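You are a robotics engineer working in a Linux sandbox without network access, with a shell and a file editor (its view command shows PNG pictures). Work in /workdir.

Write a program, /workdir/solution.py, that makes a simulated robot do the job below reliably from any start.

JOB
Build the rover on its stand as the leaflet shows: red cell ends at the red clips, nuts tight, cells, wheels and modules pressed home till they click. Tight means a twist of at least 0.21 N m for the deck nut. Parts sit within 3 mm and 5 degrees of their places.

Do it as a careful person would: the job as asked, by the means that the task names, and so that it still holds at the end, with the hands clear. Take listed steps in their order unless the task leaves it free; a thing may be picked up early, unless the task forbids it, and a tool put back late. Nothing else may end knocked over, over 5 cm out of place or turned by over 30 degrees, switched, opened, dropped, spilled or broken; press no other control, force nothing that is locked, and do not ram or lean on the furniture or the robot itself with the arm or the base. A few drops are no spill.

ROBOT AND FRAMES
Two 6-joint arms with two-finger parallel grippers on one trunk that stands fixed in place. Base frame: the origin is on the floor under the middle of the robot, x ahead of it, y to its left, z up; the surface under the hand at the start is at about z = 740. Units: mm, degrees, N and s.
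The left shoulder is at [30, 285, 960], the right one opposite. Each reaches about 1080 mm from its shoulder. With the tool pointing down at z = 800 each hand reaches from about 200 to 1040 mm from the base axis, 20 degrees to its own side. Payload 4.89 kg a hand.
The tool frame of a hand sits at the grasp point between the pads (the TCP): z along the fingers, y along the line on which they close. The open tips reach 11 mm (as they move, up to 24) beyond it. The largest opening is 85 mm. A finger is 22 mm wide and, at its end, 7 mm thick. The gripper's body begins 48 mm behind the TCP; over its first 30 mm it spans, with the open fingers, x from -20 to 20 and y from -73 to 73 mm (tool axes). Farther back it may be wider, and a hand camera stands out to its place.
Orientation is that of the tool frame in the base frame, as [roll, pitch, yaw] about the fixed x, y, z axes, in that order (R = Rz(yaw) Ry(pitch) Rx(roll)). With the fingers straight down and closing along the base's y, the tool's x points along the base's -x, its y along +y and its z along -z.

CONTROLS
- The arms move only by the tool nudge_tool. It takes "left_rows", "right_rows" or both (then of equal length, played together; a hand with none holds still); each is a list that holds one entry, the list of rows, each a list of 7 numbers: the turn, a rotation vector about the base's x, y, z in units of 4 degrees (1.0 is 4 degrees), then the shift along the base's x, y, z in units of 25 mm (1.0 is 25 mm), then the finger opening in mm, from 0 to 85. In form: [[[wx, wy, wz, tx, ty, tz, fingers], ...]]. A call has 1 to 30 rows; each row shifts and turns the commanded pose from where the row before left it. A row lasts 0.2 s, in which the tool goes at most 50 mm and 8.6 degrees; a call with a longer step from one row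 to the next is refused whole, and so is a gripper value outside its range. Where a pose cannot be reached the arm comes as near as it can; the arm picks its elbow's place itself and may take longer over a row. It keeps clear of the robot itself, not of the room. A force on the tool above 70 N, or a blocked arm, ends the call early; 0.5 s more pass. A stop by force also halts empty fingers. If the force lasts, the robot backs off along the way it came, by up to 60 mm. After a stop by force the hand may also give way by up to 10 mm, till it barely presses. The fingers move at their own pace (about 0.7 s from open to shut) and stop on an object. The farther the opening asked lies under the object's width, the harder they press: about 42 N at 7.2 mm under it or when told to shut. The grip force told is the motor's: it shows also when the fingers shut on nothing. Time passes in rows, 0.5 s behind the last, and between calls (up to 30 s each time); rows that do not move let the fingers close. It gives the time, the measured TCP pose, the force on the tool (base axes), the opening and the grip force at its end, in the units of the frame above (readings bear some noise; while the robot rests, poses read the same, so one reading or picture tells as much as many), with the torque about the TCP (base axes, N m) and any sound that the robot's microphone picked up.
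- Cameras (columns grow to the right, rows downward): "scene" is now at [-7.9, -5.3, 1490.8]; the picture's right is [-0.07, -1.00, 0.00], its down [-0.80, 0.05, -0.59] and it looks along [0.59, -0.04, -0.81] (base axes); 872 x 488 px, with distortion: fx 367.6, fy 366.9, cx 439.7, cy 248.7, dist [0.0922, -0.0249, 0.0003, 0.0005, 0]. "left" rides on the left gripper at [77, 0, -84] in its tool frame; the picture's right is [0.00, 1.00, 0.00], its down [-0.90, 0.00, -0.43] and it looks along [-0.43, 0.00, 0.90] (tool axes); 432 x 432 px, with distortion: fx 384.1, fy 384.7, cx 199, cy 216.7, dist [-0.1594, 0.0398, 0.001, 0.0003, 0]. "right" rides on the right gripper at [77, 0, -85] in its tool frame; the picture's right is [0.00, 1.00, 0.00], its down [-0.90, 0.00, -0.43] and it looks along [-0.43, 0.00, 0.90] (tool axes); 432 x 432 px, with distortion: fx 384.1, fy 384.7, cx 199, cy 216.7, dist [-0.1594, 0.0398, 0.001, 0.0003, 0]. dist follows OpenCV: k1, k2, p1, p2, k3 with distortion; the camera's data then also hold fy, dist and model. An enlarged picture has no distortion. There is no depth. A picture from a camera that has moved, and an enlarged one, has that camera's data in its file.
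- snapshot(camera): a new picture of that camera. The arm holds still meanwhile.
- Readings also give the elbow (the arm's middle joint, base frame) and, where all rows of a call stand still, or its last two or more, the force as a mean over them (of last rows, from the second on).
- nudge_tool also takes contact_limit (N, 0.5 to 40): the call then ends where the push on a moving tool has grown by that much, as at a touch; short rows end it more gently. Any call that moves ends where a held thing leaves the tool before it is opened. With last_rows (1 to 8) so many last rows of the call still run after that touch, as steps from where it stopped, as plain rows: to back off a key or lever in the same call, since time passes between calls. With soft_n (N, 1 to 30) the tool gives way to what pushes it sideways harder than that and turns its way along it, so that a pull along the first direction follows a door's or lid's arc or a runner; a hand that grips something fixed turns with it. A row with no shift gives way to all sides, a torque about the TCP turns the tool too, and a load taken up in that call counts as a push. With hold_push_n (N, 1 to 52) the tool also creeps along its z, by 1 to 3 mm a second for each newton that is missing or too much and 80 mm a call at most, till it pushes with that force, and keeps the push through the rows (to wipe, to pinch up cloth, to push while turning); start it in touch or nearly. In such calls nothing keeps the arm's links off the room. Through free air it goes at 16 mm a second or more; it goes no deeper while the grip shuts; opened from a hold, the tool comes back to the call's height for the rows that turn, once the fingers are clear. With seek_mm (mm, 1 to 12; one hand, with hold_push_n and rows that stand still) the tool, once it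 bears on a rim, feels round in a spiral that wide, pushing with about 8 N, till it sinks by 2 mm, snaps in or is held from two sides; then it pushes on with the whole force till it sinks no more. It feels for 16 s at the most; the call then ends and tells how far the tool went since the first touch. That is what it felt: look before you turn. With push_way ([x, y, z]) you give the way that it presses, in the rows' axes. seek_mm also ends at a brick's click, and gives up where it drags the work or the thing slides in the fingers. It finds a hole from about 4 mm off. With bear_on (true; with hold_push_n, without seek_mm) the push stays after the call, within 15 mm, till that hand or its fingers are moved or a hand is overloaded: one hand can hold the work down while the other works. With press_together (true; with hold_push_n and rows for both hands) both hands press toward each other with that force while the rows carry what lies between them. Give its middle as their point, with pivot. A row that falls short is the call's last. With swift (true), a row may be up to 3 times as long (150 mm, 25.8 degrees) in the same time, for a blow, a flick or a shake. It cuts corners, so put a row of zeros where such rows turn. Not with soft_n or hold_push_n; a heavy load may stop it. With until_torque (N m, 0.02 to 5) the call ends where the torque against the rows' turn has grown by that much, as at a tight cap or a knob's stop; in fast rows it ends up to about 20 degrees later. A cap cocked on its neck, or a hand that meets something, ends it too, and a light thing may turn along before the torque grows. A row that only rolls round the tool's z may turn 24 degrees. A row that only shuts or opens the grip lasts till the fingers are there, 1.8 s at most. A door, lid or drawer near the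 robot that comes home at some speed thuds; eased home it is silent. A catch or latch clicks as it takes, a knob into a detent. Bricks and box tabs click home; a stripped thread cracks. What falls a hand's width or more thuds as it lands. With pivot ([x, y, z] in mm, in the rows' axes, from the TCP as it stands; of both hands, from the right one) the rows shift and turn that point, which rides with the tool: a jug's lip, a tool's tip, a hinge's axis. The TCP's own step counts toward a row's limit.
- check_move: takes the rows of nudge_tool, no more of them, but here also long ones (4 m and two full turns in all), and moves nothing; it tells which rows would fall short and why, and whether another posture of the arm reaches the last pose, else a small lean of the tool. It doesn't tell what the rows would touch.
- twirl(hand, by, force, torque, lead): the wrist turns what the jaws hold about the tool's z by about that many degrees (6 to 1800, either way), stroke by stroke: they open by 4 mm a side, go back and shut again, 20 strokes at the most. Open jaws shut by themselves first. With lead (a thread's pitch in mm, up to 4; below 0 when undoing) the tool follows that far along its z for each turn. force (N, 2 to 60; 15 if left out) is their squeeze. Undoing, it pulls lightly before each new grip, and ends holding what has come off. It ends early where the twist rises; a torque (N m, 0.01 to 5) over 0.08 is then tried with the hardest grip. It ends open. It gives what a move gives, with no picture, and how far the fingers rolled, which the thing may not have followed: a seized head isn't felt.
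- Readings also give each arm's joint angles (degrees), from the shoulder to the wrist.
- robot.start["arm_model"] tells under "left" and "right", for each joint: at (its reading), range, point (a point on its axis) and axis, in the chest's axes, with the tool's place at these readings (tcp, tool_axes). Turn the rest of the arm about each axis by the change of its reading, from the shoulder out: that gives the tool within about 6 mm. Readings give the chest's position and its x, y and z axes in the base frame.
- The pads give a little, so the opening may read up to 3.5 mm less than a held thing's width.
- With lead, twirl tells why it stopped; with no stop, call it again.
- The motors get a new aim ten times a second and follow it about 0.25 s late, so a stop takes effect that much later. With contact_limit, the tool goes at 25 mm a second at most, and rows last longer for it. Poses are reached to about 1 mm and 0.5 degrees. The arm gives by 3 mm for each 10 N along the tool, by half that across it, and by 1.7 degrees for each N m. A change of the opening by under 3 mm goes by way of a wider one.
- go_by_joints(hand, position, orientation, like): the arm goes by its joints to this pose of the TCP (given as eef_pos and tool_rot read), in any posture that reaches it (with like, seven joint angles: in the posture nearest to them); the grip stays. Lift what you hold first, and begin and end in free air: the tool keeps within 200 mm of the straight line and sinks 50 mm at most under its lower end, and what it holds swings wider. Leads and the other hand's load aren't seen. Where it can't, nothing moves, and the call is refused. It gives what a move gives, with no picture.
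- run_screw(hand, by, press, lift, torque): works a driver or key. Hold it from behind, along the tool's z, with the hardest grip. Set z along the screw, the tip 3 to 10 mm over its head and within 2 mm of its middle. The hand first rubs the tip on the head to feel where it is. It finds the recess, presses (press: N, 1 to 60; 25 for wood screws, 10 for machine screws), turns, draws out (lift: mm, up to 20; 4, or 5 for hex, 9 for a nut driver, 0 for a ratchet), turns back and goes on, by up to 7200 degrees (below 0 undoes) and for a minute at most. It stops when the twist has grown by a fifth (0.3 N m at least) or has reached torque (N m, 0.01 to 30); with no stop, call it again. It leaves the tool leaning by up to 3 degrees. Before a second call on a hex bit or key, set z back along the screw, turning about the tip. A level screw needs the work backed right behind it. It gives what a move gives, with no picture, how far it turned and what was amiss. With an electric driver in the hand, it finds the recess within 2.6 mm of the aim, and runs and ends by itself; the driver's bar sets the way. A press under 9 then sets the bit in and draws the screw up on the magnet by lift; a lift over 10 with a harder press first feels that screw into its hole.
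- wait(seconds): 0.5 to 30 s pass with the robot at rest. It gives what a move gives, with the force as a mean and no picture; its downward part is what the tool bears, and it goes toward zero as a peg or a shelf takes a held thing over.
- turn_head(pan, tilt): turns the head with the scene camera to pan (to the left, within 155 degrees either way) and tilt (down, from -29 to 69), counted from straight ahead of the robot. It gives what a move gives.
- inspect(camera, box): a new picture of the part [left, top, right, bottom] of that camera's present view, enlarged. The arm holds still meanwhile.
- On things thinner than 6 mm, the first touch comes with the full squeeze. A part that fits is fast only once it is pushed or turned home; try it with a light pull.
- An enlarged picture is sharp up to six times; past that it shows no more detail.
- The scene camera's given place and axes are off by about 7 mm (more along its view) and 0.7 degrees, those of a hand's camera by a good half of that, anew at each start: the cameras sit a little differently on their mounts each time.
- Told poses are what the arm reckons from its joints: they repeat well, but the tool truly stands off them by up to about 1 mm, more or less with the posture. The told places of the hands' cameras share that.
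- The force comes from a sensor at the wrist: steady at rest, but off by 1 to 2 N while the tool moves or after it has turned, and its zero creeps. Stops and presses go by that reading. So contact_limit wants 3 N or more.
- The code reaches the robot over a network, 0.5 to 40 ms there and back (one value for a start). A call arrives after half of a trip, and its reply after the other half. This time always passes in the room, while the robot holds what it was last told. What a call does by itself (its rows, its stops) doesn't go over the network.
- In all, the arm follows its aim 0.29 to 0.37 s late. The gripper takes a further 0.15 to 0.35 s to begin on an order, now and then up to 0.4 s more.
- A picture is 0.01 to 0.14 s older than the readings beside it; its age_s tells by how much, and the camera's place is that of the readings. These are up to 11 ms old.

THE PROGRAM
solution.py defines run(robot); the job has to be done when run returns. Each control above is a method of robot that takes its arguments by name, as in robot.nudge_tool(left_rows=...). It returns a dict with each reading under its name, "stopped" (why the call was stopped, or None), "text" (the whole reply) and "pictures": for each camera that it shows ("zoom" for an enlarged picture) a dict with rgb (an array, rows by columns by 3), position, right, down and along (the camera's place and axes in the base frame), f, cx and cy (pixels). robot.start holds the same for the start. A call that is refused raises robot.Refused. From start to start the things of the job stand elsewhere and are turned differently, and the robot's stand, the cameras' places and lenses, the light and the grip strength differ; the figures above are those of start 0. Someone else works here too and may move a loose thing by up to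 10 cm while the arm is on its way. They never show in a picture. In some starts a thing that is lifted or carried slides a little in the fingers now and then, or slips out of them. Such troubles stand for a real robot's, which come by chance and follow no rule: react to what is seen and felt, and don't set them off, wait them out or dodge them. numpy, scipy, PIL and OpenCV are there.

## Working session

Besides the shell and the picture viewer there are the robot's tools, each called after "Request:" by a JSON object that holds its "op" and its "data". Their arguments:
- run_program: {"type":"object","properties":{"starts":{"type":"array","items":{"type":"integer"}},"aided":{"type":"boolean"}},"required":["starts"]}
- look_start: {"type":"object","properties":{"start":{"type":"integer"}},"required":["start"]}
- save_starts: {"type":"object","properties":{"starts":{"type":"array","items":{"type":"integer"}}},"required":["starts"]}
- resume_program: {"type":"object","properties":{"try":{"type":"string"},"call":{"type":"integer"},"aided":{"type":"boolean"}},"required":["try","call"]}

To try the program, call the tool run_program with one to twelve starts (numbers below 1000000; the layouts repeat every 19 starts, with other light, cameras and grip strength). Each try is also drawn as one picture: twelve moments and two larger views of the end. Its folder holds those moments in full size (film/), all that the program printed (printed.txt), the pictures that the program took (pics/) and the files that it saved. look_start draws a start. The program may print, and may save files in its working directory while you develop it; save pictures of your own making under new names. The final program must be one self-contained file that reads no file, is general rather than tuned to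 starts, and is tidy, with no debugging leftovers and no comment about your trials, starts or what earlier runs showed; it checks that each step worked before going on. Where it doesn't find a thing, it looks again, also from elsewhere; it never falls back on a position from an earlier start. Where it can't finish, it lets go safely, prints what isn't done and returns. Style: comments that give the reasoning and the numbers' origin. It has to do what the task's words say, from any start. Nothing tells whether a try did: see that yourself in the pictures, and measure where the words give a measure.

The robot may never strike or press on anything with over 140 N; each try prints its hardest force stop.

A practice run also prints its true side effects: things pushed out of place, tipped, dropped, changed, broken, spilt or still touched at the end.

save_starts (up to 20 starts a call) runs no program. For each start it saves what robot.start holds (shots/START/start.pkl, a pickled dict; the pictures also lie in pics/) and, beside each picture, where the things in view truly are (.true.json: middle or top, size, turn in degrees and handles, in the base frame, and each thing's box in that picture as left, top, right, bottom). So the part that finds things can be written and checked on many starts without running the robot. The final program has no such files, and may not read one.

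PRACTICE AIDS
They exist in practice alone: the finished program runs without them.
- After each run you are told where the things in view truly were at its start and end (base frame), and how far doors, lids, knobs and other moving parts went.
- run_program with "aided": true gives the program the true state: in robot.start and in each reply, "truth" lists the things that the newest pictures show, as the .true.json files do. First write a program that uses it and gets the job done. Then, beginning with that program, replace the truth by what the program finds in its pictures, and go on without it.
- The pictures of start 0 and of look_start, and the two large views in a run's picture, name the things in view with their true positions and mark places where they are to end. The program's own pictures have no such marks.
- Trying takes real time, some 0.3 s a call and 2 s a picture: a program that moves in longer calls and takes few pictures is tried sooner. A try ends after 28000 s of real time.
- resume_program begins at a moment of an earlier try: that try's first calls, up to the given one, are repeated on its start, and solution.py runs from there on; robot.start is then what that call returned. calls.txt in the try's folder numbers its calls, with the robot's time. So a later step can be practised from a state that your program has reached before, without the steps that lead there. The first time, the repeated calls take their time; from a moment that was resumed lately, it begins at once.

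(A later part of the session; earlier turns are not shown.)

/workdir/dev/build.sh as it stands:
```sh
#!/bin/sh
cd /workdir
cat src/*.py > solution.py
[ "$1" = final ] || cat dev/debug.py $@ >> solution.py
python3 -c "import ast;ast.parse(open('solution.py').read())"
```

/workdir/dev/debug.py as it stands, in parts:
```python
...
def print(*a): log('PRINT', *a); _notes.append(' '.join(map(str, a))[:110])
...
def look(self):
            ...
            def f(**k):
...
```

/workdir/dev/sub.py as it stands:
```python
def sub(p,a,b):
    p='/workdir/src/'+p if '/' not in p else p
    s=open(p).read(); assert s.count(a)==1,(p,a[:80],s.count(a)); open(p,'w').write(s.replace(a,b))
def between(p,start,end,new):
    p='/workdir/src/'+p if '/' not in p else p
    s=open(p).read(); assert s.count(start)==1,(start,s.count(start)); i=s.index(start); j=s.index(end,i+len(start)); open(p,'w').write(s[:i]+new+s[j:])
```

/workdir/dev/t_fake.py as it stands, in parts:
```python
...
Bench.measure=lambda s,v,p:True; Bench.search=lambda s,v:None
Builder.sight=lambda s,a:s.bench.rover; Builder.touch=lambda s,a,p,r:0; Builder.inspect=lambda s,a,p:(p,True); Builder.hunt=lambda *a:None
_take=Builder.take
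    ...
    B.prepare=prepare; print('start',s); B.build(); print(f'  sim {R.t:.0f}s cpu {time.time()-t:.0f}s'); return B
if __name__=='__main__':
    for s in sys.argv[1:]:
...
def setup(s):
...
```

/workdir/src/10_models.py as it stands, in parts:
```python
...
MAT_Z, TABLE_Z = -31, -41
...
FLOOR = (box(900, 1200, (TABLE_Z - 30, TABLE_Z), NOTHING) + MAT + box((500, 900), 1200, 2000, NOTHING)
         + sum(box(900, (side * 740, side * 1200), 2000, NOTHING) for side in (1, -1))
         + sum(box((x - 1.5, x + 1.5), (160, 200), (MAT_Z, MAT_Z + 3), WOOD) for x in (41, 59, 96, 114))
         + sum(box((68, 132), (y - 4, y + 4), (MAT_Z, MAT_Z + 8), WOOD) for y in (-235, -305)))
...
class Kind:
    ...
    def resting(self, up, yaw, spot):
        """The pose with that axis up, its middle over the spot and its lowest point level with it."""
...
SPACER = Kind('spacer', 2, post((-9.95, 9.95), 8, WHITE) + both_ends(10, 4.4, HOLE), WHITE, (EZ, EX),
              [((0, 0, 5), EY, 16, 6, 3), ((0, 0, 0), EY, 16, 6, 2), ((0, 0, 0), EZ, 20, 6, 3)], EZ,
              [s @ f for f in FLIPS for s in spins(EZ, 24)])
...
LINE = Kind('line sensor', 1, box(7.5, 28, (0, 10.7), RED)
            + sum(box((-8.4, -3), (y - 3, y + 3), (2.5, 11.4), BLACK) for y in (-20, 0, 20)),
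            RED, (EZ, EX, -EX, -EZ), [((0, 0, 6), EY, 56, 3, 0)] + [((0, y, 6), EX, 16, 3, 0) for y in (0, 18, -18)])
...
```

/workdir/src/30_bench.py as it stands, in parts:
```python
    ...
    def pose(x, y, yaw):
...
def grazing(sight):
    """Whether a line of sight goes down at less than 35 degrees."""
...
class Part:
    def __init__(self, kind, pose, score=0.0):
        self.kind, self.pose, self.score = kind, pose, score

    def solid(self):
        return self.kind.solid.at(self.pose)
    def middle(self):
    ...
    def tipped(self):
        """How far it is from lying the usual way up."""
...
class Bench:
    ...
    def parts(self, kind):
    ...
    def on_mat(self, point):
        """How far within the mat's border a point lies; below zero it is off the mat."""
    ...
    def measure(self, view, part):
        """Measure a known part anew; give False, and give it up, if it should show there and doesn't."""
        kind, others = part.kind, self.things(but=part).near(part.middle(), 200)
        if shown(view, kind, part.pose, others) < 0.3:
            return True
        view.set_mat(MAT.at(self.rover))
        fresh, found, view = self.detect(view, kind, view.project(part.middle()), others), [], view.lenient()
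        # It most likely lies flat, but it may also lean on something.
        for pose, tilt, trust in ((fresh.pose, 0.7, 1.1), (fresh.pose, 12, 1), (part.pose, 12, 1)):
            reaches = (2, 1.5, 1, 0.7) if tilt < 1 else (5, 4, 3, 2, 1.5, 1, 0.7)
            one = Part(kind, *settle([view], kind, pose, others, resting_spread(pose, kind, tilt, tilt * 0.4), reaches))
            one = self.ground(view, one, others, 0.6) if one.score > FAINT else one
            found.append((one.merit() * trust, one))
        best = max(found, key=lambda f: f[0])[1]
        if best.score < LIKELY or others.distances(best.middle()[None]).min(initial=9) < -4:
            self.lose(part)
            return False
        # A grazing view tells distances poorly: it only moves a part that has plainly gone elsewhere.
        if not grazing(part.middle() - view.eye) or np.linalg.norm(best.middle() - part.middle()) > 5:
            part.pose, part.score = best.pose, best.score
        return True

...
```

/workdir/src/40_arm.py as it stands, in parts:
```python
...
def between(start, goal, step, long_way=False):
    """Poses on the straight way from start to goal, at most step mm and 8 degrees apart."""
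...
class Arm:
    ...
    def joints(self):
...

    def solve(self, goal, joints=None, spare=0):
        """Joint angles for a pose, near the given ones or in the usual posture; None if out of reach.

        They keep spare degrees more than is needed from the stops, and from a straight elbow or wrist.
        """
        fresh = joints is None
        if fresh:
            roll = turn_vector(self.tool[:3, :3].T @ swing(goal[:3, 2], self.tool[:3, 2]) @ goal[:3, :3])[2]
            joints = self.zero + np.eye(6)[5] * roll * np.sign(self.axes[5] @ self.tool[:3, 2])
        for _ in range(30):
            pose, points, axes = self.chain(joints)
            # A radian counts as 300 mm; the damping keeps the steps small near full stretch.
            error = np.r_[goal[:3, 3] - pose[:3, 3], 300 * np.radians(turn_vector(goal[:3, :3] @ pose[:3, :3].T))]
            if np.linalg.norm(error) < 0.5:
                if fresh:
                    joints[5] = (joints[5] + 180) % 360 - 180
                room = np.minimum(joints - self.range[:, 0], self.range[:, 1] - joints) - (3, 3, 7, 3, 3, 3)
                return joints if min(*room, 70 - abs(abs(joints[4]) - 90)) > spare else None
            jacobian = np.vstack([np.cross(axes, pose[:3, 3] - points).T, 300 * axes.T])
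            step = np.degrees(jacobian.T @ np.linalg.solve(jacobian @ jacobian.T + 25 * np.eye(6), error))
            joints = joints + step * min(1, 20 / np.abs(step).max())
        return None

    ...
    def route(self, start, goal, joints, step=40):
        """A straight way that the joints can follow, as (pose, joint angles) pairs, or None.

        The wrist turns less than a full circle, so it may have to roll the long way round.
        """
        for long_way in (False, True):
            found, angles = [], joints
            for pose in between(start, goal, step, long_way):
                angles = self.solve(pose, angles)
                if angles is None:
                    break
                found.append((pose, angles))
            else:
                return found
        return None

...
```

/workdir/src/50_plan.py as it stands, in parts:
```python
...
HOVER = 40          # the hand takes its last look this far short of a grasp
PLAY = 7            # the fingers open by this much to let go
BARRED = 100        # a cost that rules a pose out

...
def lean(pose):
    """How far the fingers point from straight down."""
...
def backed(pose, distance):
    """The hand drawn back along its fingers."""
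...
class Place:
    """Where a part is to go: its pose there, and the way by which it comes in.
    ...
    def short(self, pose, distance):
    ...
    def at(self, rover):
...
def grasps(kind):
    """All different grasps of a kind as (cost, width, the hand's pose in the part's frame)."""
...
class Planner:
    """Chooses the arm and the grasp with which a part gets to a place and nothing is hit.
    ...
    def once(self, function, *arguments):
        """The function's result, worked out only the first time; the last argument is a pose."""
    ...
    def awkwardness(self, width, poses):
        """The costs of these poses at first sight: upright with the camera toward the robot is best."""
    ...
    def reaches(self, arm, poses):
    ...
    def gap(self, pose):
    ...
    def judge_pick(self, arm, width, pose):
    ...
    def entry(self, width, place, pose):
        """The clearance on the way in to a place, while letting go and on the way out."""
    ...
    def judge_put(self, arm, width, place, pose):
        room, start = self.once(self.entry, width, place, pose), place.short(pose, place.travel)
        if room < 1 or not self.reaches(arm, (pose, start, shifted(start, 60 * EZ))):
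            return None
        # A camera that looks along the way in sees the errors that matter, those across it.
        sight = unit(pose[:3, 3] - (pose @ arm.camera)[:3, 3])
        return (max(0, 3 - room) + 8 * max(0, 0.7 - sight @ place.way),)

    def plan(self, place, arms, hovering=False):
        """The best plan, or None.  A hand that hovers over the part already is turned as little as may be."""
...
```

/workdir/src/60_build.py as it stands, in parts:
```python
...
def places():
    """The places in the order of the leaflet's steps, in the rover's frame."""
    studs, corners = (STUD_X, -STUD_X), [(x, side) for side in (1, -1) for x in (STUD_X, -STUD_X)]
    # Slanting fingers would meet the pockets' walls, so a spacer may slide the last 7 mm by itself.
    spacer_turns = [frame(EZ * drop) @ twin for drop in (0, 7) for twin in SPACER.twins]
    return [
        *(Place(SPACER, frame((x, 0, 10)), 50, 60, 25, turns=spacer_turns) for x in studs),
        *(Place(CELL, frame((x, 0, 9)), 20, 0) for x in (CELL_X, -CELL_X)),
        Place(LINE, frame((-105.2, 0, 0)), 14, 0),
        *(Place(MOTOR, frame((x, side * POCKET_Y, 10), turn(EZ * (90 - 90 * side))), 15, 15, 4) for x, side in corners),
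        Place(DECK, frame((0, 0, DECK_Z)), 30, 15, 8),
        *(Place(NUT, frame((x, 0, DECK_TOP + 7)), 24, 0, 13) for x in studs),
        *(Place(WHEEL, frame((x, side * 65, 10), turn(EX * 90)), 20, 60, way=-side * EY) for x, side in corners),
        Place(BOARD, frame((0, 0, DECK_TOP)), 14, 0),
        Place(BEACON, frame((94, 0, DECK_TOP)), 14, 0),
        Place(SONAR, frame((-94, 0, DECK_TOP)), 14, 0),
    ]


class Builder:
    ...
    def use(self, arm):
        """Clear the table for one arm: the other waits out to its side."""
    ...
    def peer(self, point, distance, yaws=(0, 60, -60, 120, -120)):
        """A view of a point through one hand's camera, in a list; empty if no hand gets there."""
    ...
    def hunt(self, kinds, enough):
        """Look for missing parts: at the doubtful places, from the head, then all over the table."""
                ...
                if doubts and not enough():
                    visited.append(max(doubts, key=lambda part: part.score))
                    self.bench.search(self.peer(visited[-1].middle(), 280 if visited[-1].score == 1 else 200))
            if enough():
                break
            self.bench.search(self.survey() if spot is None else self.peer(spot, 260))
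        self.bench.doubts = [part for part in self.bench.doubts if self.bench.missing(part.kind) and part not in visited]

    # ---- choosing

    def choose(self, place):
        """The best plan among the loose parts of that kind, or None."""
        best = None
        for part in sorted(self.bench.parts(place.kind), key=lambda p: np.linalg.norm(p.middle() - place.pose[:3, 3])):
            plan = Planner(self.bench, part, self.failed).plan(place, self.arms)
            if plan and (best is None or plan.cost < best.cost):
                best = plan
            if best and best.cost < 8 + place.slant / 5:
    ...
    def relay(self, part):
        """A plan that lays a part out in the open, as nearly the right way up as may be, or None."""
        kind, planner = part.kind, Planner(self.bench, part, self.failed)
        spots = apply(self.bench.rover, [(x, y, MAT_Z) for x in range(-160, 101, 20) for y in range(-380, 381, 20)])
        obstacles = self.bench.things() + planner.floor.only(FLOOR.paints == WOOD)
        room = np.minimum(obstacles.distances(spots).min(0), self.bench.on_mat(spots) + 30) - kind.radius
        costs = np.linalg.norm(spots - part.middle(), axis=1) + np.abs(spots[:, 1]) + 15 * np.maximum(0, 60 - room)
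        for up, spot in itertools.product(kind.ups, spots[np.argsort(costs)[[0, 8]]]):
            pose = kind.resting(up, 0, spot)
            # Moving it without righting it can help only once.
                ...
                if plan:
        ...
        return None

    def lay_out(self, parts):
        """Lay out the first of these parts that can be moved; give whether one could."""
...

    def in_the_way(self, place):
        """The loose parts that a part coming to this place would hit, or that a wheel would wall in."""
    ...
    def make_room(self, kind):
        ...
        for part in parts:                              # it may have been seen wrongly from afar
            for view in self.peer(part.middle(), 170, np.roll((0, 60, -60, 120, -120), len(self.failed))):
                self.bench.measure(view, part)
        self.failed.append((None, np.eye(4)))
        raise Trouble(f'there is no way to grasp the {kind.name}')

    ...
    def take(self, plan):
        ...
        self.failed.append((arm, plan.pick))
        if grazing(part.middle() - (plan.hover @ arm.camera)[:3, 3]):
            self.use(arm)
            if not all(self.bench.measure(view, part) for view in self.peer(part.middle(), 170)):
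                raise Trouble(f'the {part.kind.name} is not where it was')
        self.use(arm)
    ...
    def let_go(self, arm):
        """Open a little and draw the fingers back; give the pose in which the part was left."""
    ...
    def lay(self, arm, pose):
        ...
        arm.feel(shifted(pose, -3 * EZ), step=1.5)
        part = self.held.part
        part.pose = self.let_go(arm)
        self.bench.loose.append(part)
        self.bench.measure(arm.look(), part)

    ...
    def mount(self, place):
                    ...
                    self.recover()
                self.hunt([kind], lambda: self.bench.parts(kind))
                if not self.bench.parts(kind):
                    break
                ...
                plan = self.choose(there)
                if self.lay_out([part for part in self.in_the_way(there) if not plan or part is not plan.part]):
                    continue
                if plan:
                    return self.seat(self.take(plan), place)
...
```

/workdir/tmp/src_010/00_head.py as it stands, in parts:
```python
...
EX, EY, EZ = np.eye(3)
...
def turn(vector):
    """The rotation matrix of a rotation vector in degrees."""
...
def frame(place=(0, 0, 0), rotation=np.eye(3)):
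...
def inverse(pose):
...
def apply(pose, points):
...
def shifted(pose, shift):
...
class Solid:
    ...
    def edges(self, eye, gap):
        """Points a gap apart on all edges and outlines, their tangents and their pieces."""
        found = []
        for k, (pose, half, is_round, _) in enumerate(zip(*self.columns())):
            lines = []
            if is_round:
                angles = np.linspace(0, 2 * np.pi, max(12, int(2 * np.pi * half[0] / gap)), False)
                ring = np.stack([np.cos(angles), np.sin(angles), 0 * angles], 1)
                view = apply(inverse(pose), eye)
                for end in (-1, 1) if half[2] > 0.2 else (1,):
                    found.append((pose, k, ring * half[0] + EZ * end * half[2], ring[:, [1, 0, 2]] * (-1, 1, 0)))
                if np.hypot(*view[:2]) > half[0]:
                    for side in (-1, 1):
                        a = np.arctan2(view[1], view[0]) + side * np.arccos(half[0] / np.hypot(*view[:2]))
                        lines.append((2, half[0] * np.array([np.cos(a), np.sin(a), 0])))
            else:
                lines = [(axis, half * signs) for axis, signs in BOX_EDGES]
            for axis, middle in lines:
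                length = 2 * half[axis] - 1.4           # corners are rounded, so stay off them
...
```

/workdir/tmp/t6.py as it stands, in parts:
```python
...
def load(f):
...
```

```bash
cd /workdir; export OMP_NUM_THREADS=1; cat > tmp/t.py <<'EOF'
exec(open('/workdir/dev/t_fake.py').read().replace("__main__","x"))
B=setup(17); b=B.bench; p=[p for p in b.parts(SPACER) if p.tipped()>45][0]
b.fitted.append(Part(SPACER,places()[0].pose)); b.loose=[q for q in b.loose if q is p or q.kind is not SPACER]
P=Planner(b,p); place=places()[1].at(b.rover); yaw=lambda T: round(np.degrees(np.arctan2(-T[1,0], -T[0,0])))
n=0
for cost,width,g in grasps(SPACER):
    puts=place.pose@place.turns@g; c=P.awkwardness(width,puts); puts=puts[(c<99)&(puts[:,2,3]>puts[:,2,3].max()-1)]
    if len(puts) and abs(lean(puts[0])-45)<1 and cost<3.1:
        print(round(cost,1),apply(inverse(g),(0,0,0)).round(),[(yaw(q),round(P.entry(width,place,q),1),*[int(P.reaches(A,(q,place.short(q,50),place.short(q,110)))) for A in B.arms]) for q in puts[::2]])
EOF
python3 tmp/t.py | cut -c1-330 | tr -d ' '
```

```text
0.0[-4.0.22.][(0,4.0,1,1),(30,1.0,1,1),(60,1.0,1,1),(90,4.0,1,1),(120,1.0,1,1),(150,1.0,0,1),(180,4.0,1,1),(-150,1.0,1,0),(-120,1.0,1,1),(-90,4.0,1,1),(-60,1.0,1,1),(-30,1.0,1,1)]
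0.9[-4.0.23.][(0,4.0,1,1),(30,2.0,1,1),(60,2.0,1,1),(90,4.0,1,1),(120,2.0,1,1),(150,2.0,0,1),(180,4.0,1,1),(-150,2.0,1,0),(-120,2.0,1,1),(-90,4.0,1,1),(-60,2.0,1,1),(-30,2.0,1,1)]
1.8[-4.0.25.][(0,4.0,1,1),(30,3.1,1,1),(60,3.1,1,1),(90,4.0,1,1),(120,3.1,1,1),(150,3.1,0,1),(180,4.0,1,1),(-150,3.1,1,0),(-120,3.1,1,1),(-90,4.0,1,1),(-60,3.1,1,1),(-30,3.1,1,1)]
1.2[2.0.22.][(0,-0.3,1,1),(30,-0.7,1,1),(60,-0.4,1,1),(90,-0.1,1,1),(120,-0.4,1,1),(150,-0.7,0,1),(180,-0.3,1,1),(-150,-0.7,1,0),(-120,-0.4,1,1),(-90,-0.1,1,1),(-60,-0.4,1,1),(-30,-0.7,1,1)]
2.1[2.0.23.][(0,0.2,1,1),(30,0.4,1,1),(60,0.4,1,1),(90,0.2,1,1),(120,0.4,1,1),(150,0.4,0,1),(180,0.2,1,1),(-150,0.4,1,0),(-120,0.4,1,1),(-90,0.2,1,1),(-60,0.4,1,1),(-30,0.4,1,1)]
3.0[2.0.25.][(0,0.5,1,1),(30,1.7,1,1),(60,-1.0,1,1),(90,0.2,1,1),(120,-1.0,1,1),(150,1.7,0,1),(180,0.5,1,1),(-150,1.7,1,0),(-120,-1.0,1,1),(-90,0.2,1,1),(-60,-1.0,1,1),(-30,1.7,1,1)]
1.2[-10.0.22.][(0,4.0,1,1),(30,4.0,1,1),(60,4.0,1,1),(90,4.0,1,1),(120,4.0,1,1),(150,4.0,0,1),(180,4.0,1,1),(-150,4.0,1,0),(-120,4.0,1,1),(-90,4.0,1,1),(-60,4.0,1,1),(-30,4.0,1,1)]
2.1[-10.0.23.][(0,4.0,1,1),(30,4.0,1,1),(60,4.0,1,1),(90,4.0,1,1),(120,4.0,1,1),(150,4.0,0,1),(180,4.0,1,1),(-150,4.0,1,0),(-120,4.0,1,1),(-90,4.0,1,1),(-60,4.0,1,1),(-30,4.0,1,1)]
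3.0[-10.0.25.][(0,4.0,1,1),(30,4.0,1,1),(60,4.0,1,1),(90,4.0,1,1),(120,4.0,1,1),(150,4.0,0,1),(180,4.0,1,1),(-150,4.0,1,0),(-120,4.0,1,1),(-90,4.0,1,1),(-60,4.0,1,1),(-30,4.0,1,1)]
0.0[-4.0.15.][(-180,-0.4,1,1),(-150,-1.2,1,0),(-120,-1.3,1,0),(-90,-0.2,1,1),(-60,-1.3,1,1),(-30,-1.2,1,1),(0,-0.4,1,1),(30,-1.2,1,1),(60,-1.3,1,1),(90,-0.2,1,1),(120,-1.3,1,1),(150,-1.2,0,1)]
0.9[-4.0.16.][(-180,-0.7,1,1),(-150,-1.1,1,0),(-120,-1.2,1,0),(-90,-0.2,1,1),(-60,-1.2,1,1),(-30,-1.1,1,1),(0,-0.7,1,1),(30,-1.1,1,1),(60,-1.2,1,1),(90,-0.2,1,1),(120,-1.2,1,1),(150,-1.1,0,1)]
1.8[-4.0.18.][(-180,-0.4,1,1),(-150,-1.0,1,0),(-120,-1.3,1,0),(-90,-0.2,1,1),(-60,-1.3,1,1),(-30,-1.0,1,1),(0,-0.4,1,1),(30,-1.0,1,1),(60,-1.3,1,1),(90,-0.2,1,1),(120,-1.3,1,1),(150,-1.0,0,1)]
1.2[2.0.15.][(-180,-2.0,1,1),(-150,-1.3,1,0),(-120,-0.5,1,0),(-90,3.4,1,1),(-60,-0.5,1,1),(-30,-1.3,1,1),(0,-0.4,1,1),(30,-1.3,1,1),(60,-0.5,1,1),(90,3.4,1,1),(120,-0.5,1,1),(150,-1.3,0,1)]
2.1[2.0.16.][(-180,-1.6,1,1),(-150,-0.7,1,0),(-120,-0.0,1,0),(-90,4.0,1,1),(-60,-0.0,1,1),(-30,-0.7,1,1),(0,-0.4,1,1),(30,-0.7,1,1),(60,-0.0,1,1),(90,4.0,1,1),(120,-0.0,1,1),(150,-0.7,0,1)]
3.0[2.0.18.][(-180,-1.1,1,1),(-150,-0.2,1,0),(-120,-0.2,1,0),(-90,4.0,1,1),(-60,-0.2,1,1),(-30,-0.2,1,1),(0,0.3,1,1),(30,-0.2,1,1),(60,-0.2,1,1),(90,4.0,1,1),(120,-0.2,1,1),(150,-0.2,0,1)]
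1.2[-10.0.15.][(-180,-2.3,1,1),(-150,-1.9,1,0),(-120,-1.9,1,0),(-90,-1.9,1,1),(-60,-1.9,1,1),(-30,-1.9,1,1),(0,-1.9,1,1),(30,-1.9,1,1),(60,-1.9,1,1),(90,-1.9,1,1),(120,-1.9,1,1),(150,-1.9,0,1)]
2.1[-10.0.16.][(-180,-2.0,1,1),(-150,-1.8,1,0),(-120,-1.8,1,0),(-90,-1.8,1,1),(-60,-1.8,1,1),(-30,-1.8,1,1),(0,-1.8,1,1),(30,-1.8,1,1),(60,-1.8,1,1),(90,-1.8,1,1),(120,-1.8,1,1),(150,-1.8,0,1)]
3.0[-10.0.18.][(-180,-2.1,1,1),(-150,-2.1,1,0),(-120,-2.1,1,0),(-90,-2.1,1,1),(-60,-2.1,1,1),(-30,-2.1,1,1),(0,-2.1,1,1),(30,-2.1,1,1),(60,-2.1,1,1),(90,-2.1,1,1),(120,-2.1,1,1),(150,-2.1,0,1)]
0.0[4.0.15.][(180,-0.4,1,1),(-150,-1.2,1,0),(-120,-1.3,1,1),(-90,-0.2,1,1),(-60,-1.3,1,1),(-30,-1.2,1,1),(0,-0.4,1,1),(30,-1.2,1,1),(60,-1.3,1,1),(90,-0.2,1,1),(120,-1.3,1,1),(150,-1.2,0,1)]
0.9[4.0.16.][(180,-0.7,1,1),(-150,-1.1,1,0),(-120,-1.2,1,1),(-90,-0.2,1,1),(-60,-1.2,1,1),(-30,-1.1,1,1),(0,-0.7,1,1),(30,-1.1,1,1),(60,-1.2,1,1),(90,-0.2,1,1),(120,-1.2,1,1),(150,-1.1,0,1)]
1.8[4.0.18.][(180,-0.4,1,1),(-150,-1.0,1,0),(-120,-1.3,1,1),(-90,-0.2,1,1),(-60,-1.3,1,1),(-30,-1.0,1,1),(0,-0.4,1,1),(30,-1.0,1,1),(60,-1.3,1,1),(90,-0.2,1,1),(120,-1.3,1,1),(150,-1.0,0,1)]
1.2[10.0.15.][(180,-1.9,1,1),(-150,-1.9,1,0),(-120,-1.9,1,1),(-90,-1.9,1,1),(-60,-1.9,1,1),(-30,-1.9,1,1),(0,-1.9,1,1),(30,-1.9,1,1),(60,-1.9,1,1),(90,-1.9,1,1),(120,-1.9,1,1),(150,-1.9,0,1)]
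2.1[10.0.16.][(180,-1.8,1,1),(-150,-1.8,1,0),(-120,-1.8,1,1),(-90,-1.8,1,1),(-60,-1.8,1,1),(-30,-1.8,1,1),(0,-1.8,1,1),(30,-1.8,1,1),(60,-1.8,1,1),(90,-1.8,1,1),(120,-1.8,1,1),(150,-1.8,0,1)]
3.0[10.0.18.][(180,-2.1,1,1),(-150,-2.1,1,0),(-120,-2.1,1,1),(-90,-2.1,1,1),(-60,-2.1,1,1),(-30,-2.1,1,1),(0,-2.1,1,1),(30,-2.1,1,1),(60,-2.1,1,1),(90,-2.1,1,1),(120,-2.1,1,1),(150,-2.1,0,1)]
1.2[-2.0.15.][(180,-0.4,1,1),(-150,-1.3,1,0),(-120,-0.5,1,1),(-90,3.4,1,1),(-60,-0.5,1,1),(-30,-1.3,1,1),(0,-0.4,1,1),(30,-1.3,1,1),(60,-0.5,1,1),(90,3.4,1,1),(120,-0.5,1,1),(150,-1.3,0,1)]
2.1[-2.0.16.][(180,-0.4,1,1),(-150,-0.7,1,0),(-120,-0.0,1,1),(-90,4.0,1,1),(-60,-0.0,1,1),(-30,-0.7,1,1),(0,-0.4,1,1),(30,-0.7,1,1),(60,-0.0,1,1),(90,4.0,1,1),(120,-0.0,1,1),(150,-0.7,0,1)]
3.0[-2.0.18.][(180,0.3,1,1),(-150,-0.2,1,0),(-120,-0.2,1,1),(-90,4.0,1,1),(-60,-0.2,1,1),(-30,-0.2,1,1),(0,0.3,1,1),(30,-0.2,1,1),(60,-0.2,1,1),(90,4.0,1,1),(120,-0.2,1,1),(150,-0.2,0,1)]
0.0[4.0.22.][(0,4.0,1,1),(30,1.0,1,1),(60,1.0,1,1),(90,4.0,1,1),(120,1.0,1,1),(150,1.0,0,1),(-180,1.6,1,1),(-150,1.0,1,0),(-120,1.0,1,0),(-90,4.0,1,1),(-60,1.0,1,1),(-30,1.0,1,1)]
0.9[4.0.23.][(0,4.0,1,1),(30,2.0,1,1),(60,2.0,1,1),(90,4.0,1,1),(120,2.0,1,1),(150,2.0,0,1),(-180,2.2,1,1),(-150,2.0,1,0),(-120,2.0,1,0),(-90,4.0,1,1),(-60,2.0,1,1),(-30,2.0,1,1)]
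1.8[4.0.25.][(0,4.0,1,1),(30,3.1,1,1),(60,3.1,1,1),(90,4.0,1,1),(120,3.1,1,1),(150,3.1,0,1),(-180,1.8,1,1),(-150,3.1,1,0),(-120,3.1,1,0),(-90,4.0,1,1),(-60,3.1,1,1),(-30,3.1,1,1)]
1.2[10.0.22.][(0,4.0,1,1),(30,4.0,1,1),(60,4.0,1,1),(90,4.0,1,1),(120,4.0,1,1),(150,4.0,0,1),(-180,2.0,1,1),(-150,4.0,1,0),(-120,4.0,1,0),(-90,4.0,1,1),(-60,4.0,1,1),(-30,4.0,1,1)]
2.1[10.0.23.][(0,4.0,1,1),(30,4.0,1,1),(60,4.0,1,1),(90,4.0,1,1),(120,4.0,1,1),(150,4.0,0,1),(-180,2.4,1,1),(-150,4.0,1,0),(-120,4.0,1,0),(-90,4.0,1,1),(-60,4.0,1,1),(-30,4.0,1,1)]
3.0[10.0.25.][(0,4.0,1,1),(30,4.0,1,1),(60,4.0,1,1),(90,4.0,1,1),(120,4.0,1,1),(150,4.0,0,1),(-180,2.9,1,1),(-150,4.0,1,0),(-120,4.0,1,0),(-90,4.0,1,1),(-60,4.0,1,1),(-30,4.0,1,1)]
1.2[-2.0.22.][(0,-0.3,1,1),(30,-0.7,1,1),(60,-0.4,1,1),(90,-0.1,1,1),(120,-0.4,1,1),(150,-0.7,0,1),(-180,-0.3,1,1),(-150,-0.7,1,0),(-120,-0.4,1,0),(-90,-0.1,1,1),(-60,-0.4,1,1),(-30,-0.7,1,1)]
2.1[-2.0.23.][(0,0.2,1,1),(30,0.4,1,1),(60,0.4,1,1),(90,0.2,1,1),(120,0.4,1,1),(150,0.4,0,1),(-180,0.2,1,1),(-150,0.4,1,0),(-120,0.4,1,0),(-90,0.2,1,1),(-60,0.4,1,1),(-30,0.4,1,1)]
3.0[-2.0.25.][(0,0.5,1,1),(30,1.7,1,1),(60,-1.0,1,1),(90,0.2,1,1),(120,-1.0,1,1),(150,1.7,0,1),(-180,0.5,1,1),(-150,1.7,1,0),(-120,-1.0,1,0),(-90,0.2,1,1),(-60,-1.0,1,1),(-30,1.7,1,1)]
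1.5[0.0.18.][(0,-0.4,1,1),(30,-0.8,1,1),(60,-0.7,1,1),(90,1.8,1,1),(120,-0.7,1,1),(150,-0.8,0,1),(180,-0.4,1,1),(-150,-0.8,1,0),(-120,-0.7,1,1),(-90,1.8,1,1),(-60,-0.7,1,1),(-30,-0.8,1,1)]
2.4[0.0.20.][(0,0.0,1,1),(30,-1.0,1,1),(60,-0.7,1,1),(90,2.0,1,1),(120,-0.7,1,1),(150,-1.0,0,1),(180,0.0,1,1),(-150,-1.0,1,0),(-120,-0.7,1,1),(-90,2.0,1,1),(-60,-0.7,1,1),(-30,-1.0,1,1)]
2.7[6.0.18.][(0,-0.6,1,1),(30,-1.2,1,1),(60,-0.9,1,1),(90,-0.3,1,1),(120,-0.9,1,1),(150,-1.2,0,1),(180,-0.6,1,1),(-150,-1.2,1,0),(-120,-0.9,1,1),(-90,-0.3,1,1),(-60,-0.9,1,1),(-30,-1.2,1,1)]
2.7[-6.0.18.][(0,3.2,1,1),(30,0.6,1,1),(60,1.7,1,1),(90,4.0,1,1),(120,1.7,1,1),(150,0.6,0,1),(180,3.2,1,1),(-150,0.6,1,0),(-120,1.7,1,1),(-90,4.0,1,1),(-60,1.7,1,1),(-30,0.6,1,1)]
1.5[-0.0.18.][(-180,-0.4,1,1),(-150,-0.8,1,0),(-120,-0.7,1,0),(-90,1.8,1,1),(-60,-0.7,1,1),(-30,-0.8,1,1),(0,-0.4,1,1),(30,-0.8,1,1),(60,-0.7,1,1),(90,1.8,1,1),(120,-0.7,1,1),(150,-0.8,0,1)]
2.4[-0.0.20.][(-180,0.0,1,1),(-150,-1.0,1,0),(-120,-0.7,1,0),(-90,2.0,1,1),(-60,-0.7,1,1),(-30,-1.0,1,1),(0,0.0,1,1),(30,-1.0,1,1),(60,-0.7,1,1),(90,2.0,1,1),(120,-0.7,1,1),(150,-1.0,0,1)]
2.7[6.0.18.][(-180,0.8,1,1),(-150,0.6,1,0),(-120,1.7,1,0),(-90,4.0,1,1),(-60,1.7,1,1),(-30,0.6,1,1),(0,3.2,1,1),(30,0.6,1,1),(60,1.7,1,1),(90,4.0,1,1),(120,1.7,1,1),(150,0.6,0,1)]
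2.7[-6.0.18.][(-180,-0.6,1,1),(-150,-1.2,1,0),(-120,-0.9,1,0),(-90,-0.3,1,1),(-60,-0.9,1,1),(-30,-1.2,1,1),(0,-0.6,1,1),(30,-1.2,1,1),(60,-0.9,1,1),(90,-0.3,1,1),(120,-0.9,1,1),(150,-1.2,0,1)]
```

```bash
cd /workdir; export OMP_NUM_THREADS=1; cat > tmp/ed.py <<'EOF'
exec(open('/workdir/dev/sub.py').read())
sub('60_build.py',"may slide the last 7 mm by itself.","may slide the last bit by itself.")
sub('60_build.py',"for drop in (0, 7) for twin","for drop in (0, 6, 12) for twin")
sub('30_bench.py','''        self.kind, self.pose, self.score = kind, pose, score
''','''        self.kind, self.pose, self.score = kind, pose, score
        self.examined = False                           # whether a hand has had a close look at it
''')
sub('30_bench.py','''            part.pose, part.score = best.pose, best.score
''','''            part.pose, part.score, part.examined = best.pose, best.score, True
''')
sub('60_build.py','''    # ---- choosing
''','''    def examine(self, part, yaws=(0, 60, -60, 120, -120)):
        """Measure a part from close above; give whether it is there."""
        return all(self.bench.measure(view, part) for view in self.peer(part.middle(), 170, yaws))

    def gather(self, kind):
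        """Make sure of the loose parts of a kind: those that seem to lie oddly get a close look."""
        for part in self.bench.parts(kind):
            if not part.examined and (part.tipped() > 10 or part.score < 0.3 or self.bench.on_mat(part.middle()) < 0):
                self.examine(part)
        self.hunt([kind], lambda: self.bench.parts(kind))

    # ---- choosing
''')
sub('60_build.py','''            for view in self.peer(part.middle(), 170, np.roll((0, 60, -60, 120, -120), len(self.failed))):
                self.bench.measure(view, part)
''','''            self.examine(part, np.roll((0, 60, -60, 120, -120), len(self.failed)))
''')
sub('60_build.py','''        if grazing(part.middle() - (plan.hover @ arm.camera)[:3, 3]):
            self.use(arm)
            if not all(self.bench.measure(view, part) for view in self.peer(part.middle(), 170)):
''','''        if grazing(part.middle() - (plan.hover @ arm.camera)[:3, 3]) and not part.examined:
            self.use(arm)
            if not self.examine(part):
''')
sub('60_build.py','''                self.hunt([kind], lambda: self.bench.parts(kind))
                if not''','''                self.gather(kind)
                if not''')
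sub('/workdir/dev/t_fake.py',"Builder.hunt=lambda *a:None","Builder.hunt=lambda *a:None; Builder.examine=lambda *a:True")
EOF
python3 tmp/ed.py; cat > tmp/t.py <<'EOF'
exec(open('/workdir/dev/load.py').read())
d=pickle.load(open('/workdir/benches/9.pkl','rb')); b=d['before']; o=pickle.load(open('/workdir/runs/011_start28/bench.pkl','rb'))['before']
p=[p for n,p,c in o['loose'] if n=='line sensor'][0]@frame((0,0,10.7),turn(EX*180))
p=LINE.resting(EZ,np.degrees(np.arctan2(p[1,0],p[0,0])),np.r_[p[:2,3],b['rover'][2,3]+TABLE_Z])
b['loose']=[(n,p if n=='line sensor' else q,c) for n,q,c in b['loose']]; pickle.dump(d,open('/workdir/benches/9.pkl','wb'))
d=pickle.load(open('/workdir/runs/011_start27/bench.pkl','rb')); b=d['before']
b['loose']=[(n,SPACER.resting(EZ,0,np.r_[q[:2,3],b['rover'][2,3]+TABLE_Z]) if n=='spacer' and c<.3 else q,c) for n,q,c in b['loose']]; pickle.dump(d,open('/workdir/benches/8.pkl','wb'))
EOF
python3 tmp/t.py; (python3 dev/t_fake.py 9 8 > tmp/f1.txt 2>&1 &  python3 dev/t_fake.py 14 17 > tmp/f2.txt 2>&1; wait); cat tmp/f1.txt tmp/f2.txt | uniq -c | cut -c1-170
```

```text
      1 start 9
      1   cell RELAY cost 18.7 left w65 o81 lean 45/0 yaw -179/0 slide [0. 0. 0.] at [173. 185. -33.] tip 2
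      1   line sensor cost 9.9 right w56 o62 lean 0/0 yaw -164/0 slide [0. 0. 0.] at [ 178. -268.  -34.] tip 0
      1 The rover is built.
      1   sim 519s cpu 41s
      1 start 8
      1   controller RELAY cost 4.9 left w56 o72 lean 0/0 yaw -62/0 slide [0. 0. 0.] at [-98.  86. -21.] tip 0
      1   beacon RELAY cost 4.8 left w16 o32 lean 0/0 yaw 75/0 slide [0. 0. 0.] at [ 25. -83. -18.] tip 0
      1 The rover is built.
      1   sim 514s cpu 45s
      1 start 14
      1   spacer cost 24.4 left w16 o32 lean 45/45 yaw -5/0 slide [0. 0. 0.] at [-220.  289.  -34.] tip 90
      1 The rover is built.
      1   sim 474s cpu 42s
      1 start 17
      1   spacer cost 27.6 left w16 o22 lean 60/30 yaw 44/-45 slide [0. 0. 0.] at [-222.  371.  -33.] tip 90
      1   sonar RELAY cost 17.0 right w46 o62 lean 45/45 yaw -4/30 slide [0. 0. 0.] at [-237.   63.  -35.] tip 90
      1   !! unreachable right [439.62 216.56 810.22] r[  35.16 -131.21   14.56]
      1 sonar: there is no free way for the right arm
      2   !! unreachable right [460.04 228.35 833.79] r[  35.16 -131.21   14.56]
      1   !! unreachable right [464.12 230.71 838.5 ] r[  35.16 -131.21   14.56]
      1 sonar: there is no free way for the right arm
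      2   !! unreachable right [484.53 242.49 862.07] r[  35.16 -131.21   14.56]
      1 sonar: there is no free way for the right arm
      2   !! unreachable right [484.53 242.49 862.07] r[  35.16 -131.21   14.56]
      1 sonar: there is no free way for the right arm
      2   !! unreachable right [484.53 242.49 862.07] r[  35.16 -131.21   14.56]
      1 sonar: there is no free way for the right arm
      2   !! unreachable right [484.53 242.49 862.07] r[  35.16 -131.21   14.56]
      1 sonar: there is no free way for the right arm
      2   !! unreachable right [484.53 242.49 862.07] r[  35.16 -131.21   14.56]
      1 sonar: there is no free way for the right arm
      1 Giving up: no sonar could be fitted.  Not done: sonar
      2   !! unreachable right [484.53 242.49 862.07] r[  35.16 -131.21   14.56]
      1 While clearing the hands: there is no free way for the right arm
      1   sim 508s cpu 60s
```

```bash
cd /workdir; export OMP_NUM_THREADS=1; cat > tmp/ed.py <<'EOF'
exec(open('/workdir/dev/sub.py').read())
sub('50_plan.py',"(pose, start, shifted(start, 60 * EZ))):","(backed(pose, HOVER), pose, start, shifted(start, 60 * EZ))):")
sub('40_arm.py','''    def solve(self, goal, joints=None, spare=0):
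        """Joint angles for a pose, near the given ones or in the usual posture; None if out of reach.

        They keep spare degrees more than is needed from the stops, and from a straight elbow or wrist.
        """
''','''    def leeway(self, joints):
        """How many degrees more than is needed they keep from the stops, and from a straight elbow or wrist."""
        room = np.minimum(joints - self.range[:, 0], self.range[:, 1] - joints) - (3, 3, 7, 3, 3, 3)
        return min(*room, 70 - abs(abs(joints[4]) - 90))

    def solve(self, goal, joints=None, spare=0):
        """Joint angles with that leeway for a pose, near the given ones or in the usual posture; or None."""
''')
sub('40_arm.py','''                room = np.minimum(joints - self.range[:, 0], self.range[:, 1] - joints) - (3, 3, 7, 3, 3, 3)
                return joints if min(*room, 70 - abs(abs(joints[4]) - 90)) > spare else None
''','''                return joints if self.leeway(joints) > spare else None
''')
sub('40_arm.py',"angles = self.solve(pose, angles)","angles = self.solve(pose, angles, min(0, self.leeway(joints) - 2))")
between('60_build.py',"        for up, spot in itertools.product(kind.ups, spots[np","    def lay_out(self, parts):",'''        found = []
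        for up in kind.ups:
            tipped = Part(kind, kind.resting(up, 0, EZ)).tipped()
            # Moving it without righting it can help only once.
            if tipped > max(0, part.tipped() + (-30 if part in self.laid_out else 30)) + 1:
                continue
            for spot in spots[np.argsort(costs)[[0, 8]]]:
                pose = kind.resting(up, 0, spot)
                turns = [inverse(pose) @ kind.resting(up, yaw, spot) @ twin for yaw in range(0, 360, 30) for twin in kind.twins]
                plan = planner.plan(Place(kind, pose, 12, 60, turns=np.unique(np.round(turns, 4) + 0.0, axis=0)), self.arms)
                if plan:
                    found.append((plan.cost + tipped / 6, plan))
                    break
        return min(found, key=lambda f: f[0])[1] if found else None

''')
sub('60_build.py','''                if self.lay_out([part for part in self.in_the_way(there) if not plan or part is not plan.part]):
                    continue
''','''                first = [part for part in self.in_the_way(there) if not plan or part is not plan.part]
                if plan and plan.cost > AWKWARD and plan.part not in self.laid_out:
                    first.append(plan.part)
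                if self.lay_out(first):
                    continue
''')
sub('50_plan.py',"BARRED = 100 ","AWKWARD = 22        # a plan that costs more slants the hand in a tight spot\nBARRED = 100 ")
EOF
python3 tmp/ed.py; (python3 dev/t_fake.py 17 9 2 > tmp/f1.txt 2>&1 &  python3 dev/t_fake.py 14 7 16 > tmp/f2.txt 2>&1; wait); cat tmp/f1.txt tmp/f2.txt | uniq -c | cut -c1-170
```

```text
      1 start 17
      1   spacer RELAY cost 8.4 left w16 o32 lean 30/30 yaw 44/0 slide [0. 0. 0.] at [-222.  371.  -33.] tip 90
      7 spacer: there is no way to grasp the spacer
      1 Giving up: no spacer could be fitted.  Not done: spacer, cell, cell, line sensor, motor, motor, motor, motor, deck, nut, nut, wheel, wheel, wheel, wheel, controll
      1   sim 73s cpu 14s
      1 start 9
      1   cell RELAY cost 18.7 left w65 o81 lean 45/0 yaw -179/0 slide [0. 0. 0.] at [173. 185. -33.] tip 2
      1   line sensor cost 9.9 right w56 o62 lean 0/0 yaw -164/0 slide [0. 0. 0.] at [ 178. -268.  -34.] tip 0
      1 The rover is built.
      1   sim 519s cpu 28s
      1 start 2
      1   controller RELAY cost 5.8 left w56 o72 lean 0/0 yaw -85/0 slide [ 0. 12.  2.] at [-66.  85. -21.] tip 0
      1   beacon RELAY cost 5.6 right w16 o32 lean 15/15 yaw 0/0 slide [0. 0. 0.] at [-226. -306.  -29.] tip 0
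      1 The rover is built.
      1   sim 514s cpu 44s
      1 start 14
      1   spacer RELAY cost 4.9 left w16 o32 lean 15/15 yaw -5/0 slide [0. 0. 0.] at [-220.  289.  -34.] tip 90
      7 spacer: there is no way to grasp the spacer
      1 Giving up: no spacer could be fitted.  Not done: spacer, cell, cell, line sensor, motor, motor, motor, motor, deck, nut, nut, wheel, wheel, wheel, wheel, controll
      1   sim 72s cpu 13s
      1 start 7
      1   controller RELAY cost 8.2 left w44 o60 lean 15/15 yaw 55/0 slide [18. 18.  2.] at [ 65.  84. -21.] tip 0
      1   sonar RELAY cost 4.2 left w46 o62 lean 0/0 yaw 56/0 slide [0. 0. 0.] at [-68.  92. -15.] tip 0
      1   beacon RELAY cost 4.0 right w16 o32 lean 0/0 yaw 0/0 slide [0. 0. 0.] at [ -90. -103.  -18.] tip 0
      1 The rover is built.
      1   sim 544s cpu 30s
      1 start 16
      1   controller RELAY cost 8.2 right w44 o60 lean 0/0 yaw -86/0 slide [0. 0. 0.] at [101.  89. -20.] tip 0
      1 The rover is built.
      1   sim 507s cpu 25s
```

```bash
cd /workdir; export OMP_NUM_THREADS=1; cat > tmp/t.py <<'EOF'
exec(open('/workdir/dev/t_fake.py').read().replace("__main__","x"))
B=setup(14); b=B.bench; p=[p for p in b.parts(SPACER) if p.tipped()>45][0]
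b.fitted.append(Part(SPACER,places()[0].pose)); b.loose=[q for q in b.loose if q is p or q.kind is not SPACER]
pl=B.relay(p); p.pose=pl.put@inverse(pl.pick)@p.pose; print(apply(inverse(b.rover),p.middle()),p.pose[:3,2])
P=Planner(b,p); place=places()[1].at(b.rover); yaw=lambda T: round(np.degrees(np.arctan2(-T[1,0], -T[0,0])))
for cost,width,g in grasps(SPACER):
    picks,puts=p.pose@SPACER.twins@g, place.pose@place.turns@g
    a,c=P.awkwardness(width,picks),P.awkwardness(width,puts)
    if a.min()<99 and c.min()<99:
        A=B.arms[0]; n=[q for q in picks[a<99] if P.judge_pick(A,width,q)]
        if n: print(round(cost,1),apply(inverse(g),(0,0,0)).round(),round(lean(puts[c.argmin()])),len(n),'put',sum(bool(P.judge_put(A,width,place,q)) for q in puts[c<99]), round(max(P.entry(width,place,q) for q in puts[c<99]),1))
EOF
python3 tmp/t.py | cut -c1-100 | head -30
```

```text
[-20.02 240.01 -23.  ] [-1.  0.  0.]
2.1 [ 2.  0. 22.] 60 1 put 22 3.9
3.0 [ 2.  0. 24.] 60 1 put 22 3.8
2.1 [-10.   0.  17.] 60 1 put 0 -0.7
3.0 [-10.   0.  19.] 60 1 put 0 -1.0
2.1 [-10.   0.  16.] 45 1 put 0 -0.9
3.0 [-10.   0.  18.] 45 1 put 0 -0.5
2.1 [10.  0. 17.] 60 1 put 0 -0.4
3.0 [10.  0. 19.] 60 1 put 0 -1.0
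2.1 [-2.  0. 22.] 60 1 put 13 3.9
3.0 [-2.  0. 24.] 60 1 put 13 3.8
2.1 [-2.  0. 23.] 45 1 put 21 4.0
3.0 [-2.  0. 25.] 45 1 put 21 4.0
3.6 [ 6.  0. 20.] 60 1 put 0 -0.2
4.5 [ 6.  0. 21.] 60 1 put 0 0.2
3.6 [-6.  0. 20.] 60 1 put 0 -0.4
4.5 [-6.  0. 21.] 60 1 put 0 -0.1
3.6 [-6.  0. 20.] 45 1 put 0 0.8
4.5 [-6.  0. 21.] 45 1 put 6 1.9
```

```bash
cd /workdir; export OMP_NUM_THREADS=1; cat > tmp/ed.py <<'EOF'
exec(open('/workdir/dev/sub.py').read())
sub('60_build.py','''        part = self.held.part
        part.pose = self.let_go(arm)
''','''        part, left = self.held.part, self.let_go(arm)
        sunk = min(0, gap(FLOOR.at(self.bench.rover), part.kind, left))         # the arm gave way by that much
        part.pose, part.examined = shifted(left, -sunk * EZ), False
''')
EOF
python3 tmp/ed.py; (python3 dev/t_fake.py 17 0 1 3 4 5 > tmp/f1.txt 2>&1 &  python3 dev/t_fake.py 14 6 8 10 11 12 > tmp/f2.txt 2>&1; wait); cat tmp/f1.txt tmp/f2.txt | uniq -c | cut -c1-170
```

```text
      1 start 17
      1   spacer RELAY cost 8.4 left w16 o32 lean 30/30 yaw 44/0 slide [0. 0. 0.] at [-222.  371.  -33.] tip 90
      1   sonar RELAY cost 17.4 right w46 o62 lean 45/45 yaw -4/-150 slide [0. 0. 0.] at [-237.   63.  -35.] tip 90
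      1 The rover is built.
      1   sim 552s cpu 40s
      1 start 0
      1   beacon RELAY cost 3.9 right w16 o32 lean 0/0 yaw -15/0 slide [0. 0. 0.] at [-44. -92. -19.] tip 0
      1 The rover is built.
      1   sim 508s cpu 24s
      1 start 1
      1   controller RELAY cost 7.0 right w44 o60 lean 0/0 yaw -67/0 slide [0. 0. 0.] at [ 86.  91. -20.] tip 0
      1 The rover is built.
      1   sim 511s cpu 26s
      1 start 3
      1 The rover is built.
      1   sim 476s cpu 57s
      1 start 4
      1 The rover is built.
      1   sim 479s cpu 34s
      1 start 5
      1   line sensor RELAY cost 5.3 right w56 o72 lean 17/15 yaw 112/0 slide [0. 0. 0.] at [-196. -111.  -26.] tip 3
      1   sonar RELAY cost 5.1 left w13 o29 lean 0/0 yaw -31/0 slide [0. 0. 0.] at [-97.  92. -15.] tip 0
      1 The rover is built.
      1   sim 534s cpu 45s
      1 start 14
      1   spacer RELAY cost 4.9 left w16 o32 lean 15/15 yaw -5/0 slide [0. 0. 0.] at [-220.  289.  -34.] tip 90
      1 The rover is built.
      1   sim 493s cpu 31s
      1 start 6
      1 The rover is built.
      1   sim 466s cpu 26s
      1 start 8
      1   controller RELAY cost 4.9 left w56 o72 lean 0/0 yaw -62/0 slide [0. 0. 0.] at [-98.  86. -21.] tip 0
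      1   beacon RELAY cost 4.8 left w16 o32 lean 0/0 yaw 75/0 slide [0. 0. 0.] at [ 25. -83. -18.] tip 0
      1 The rover is built.
      1   sim 514s cpu 28s
      1 start 10
      1   beacon RELAY cost 3.7 right w16 o32 lean 14/15 yaw -30/0 slide [0. 0. 0.] at [-190. -214.  -19.] tip 2
      1   sonar cost 14.8 right w13 o19 lean 1/0 yaw -41/90 slide [0. 0. 0.] at [130.   9. -14.] tip 1
      1 The rover is built.
      1   sim 488s cpu 38s
      1 start 11
      1   cell RELAY cost 10.3 left w65 o81 lean 0/0 yaw 84/0 slide [0. 0. 0.] at [ 79.  74. -22.] tip 0
      1 The rover is built.
      1   sim 501s cpu 51s
      1 start 12
      1   sonar RELAY cost 5.1 right w46 o62 lean 0/0 yaw -85/0 slide [0. 0. 0.] at [ 19. 106. -14.] tip 0
      1 The rover is built.
      1   sim 502s cpu 37s
```

```bash
cd /workdir; dev/build.sh; cp -r src tmp/src_013; python3 -m pyflakes solution.py 2>/dev/null | head
```

```text
(no output)
```

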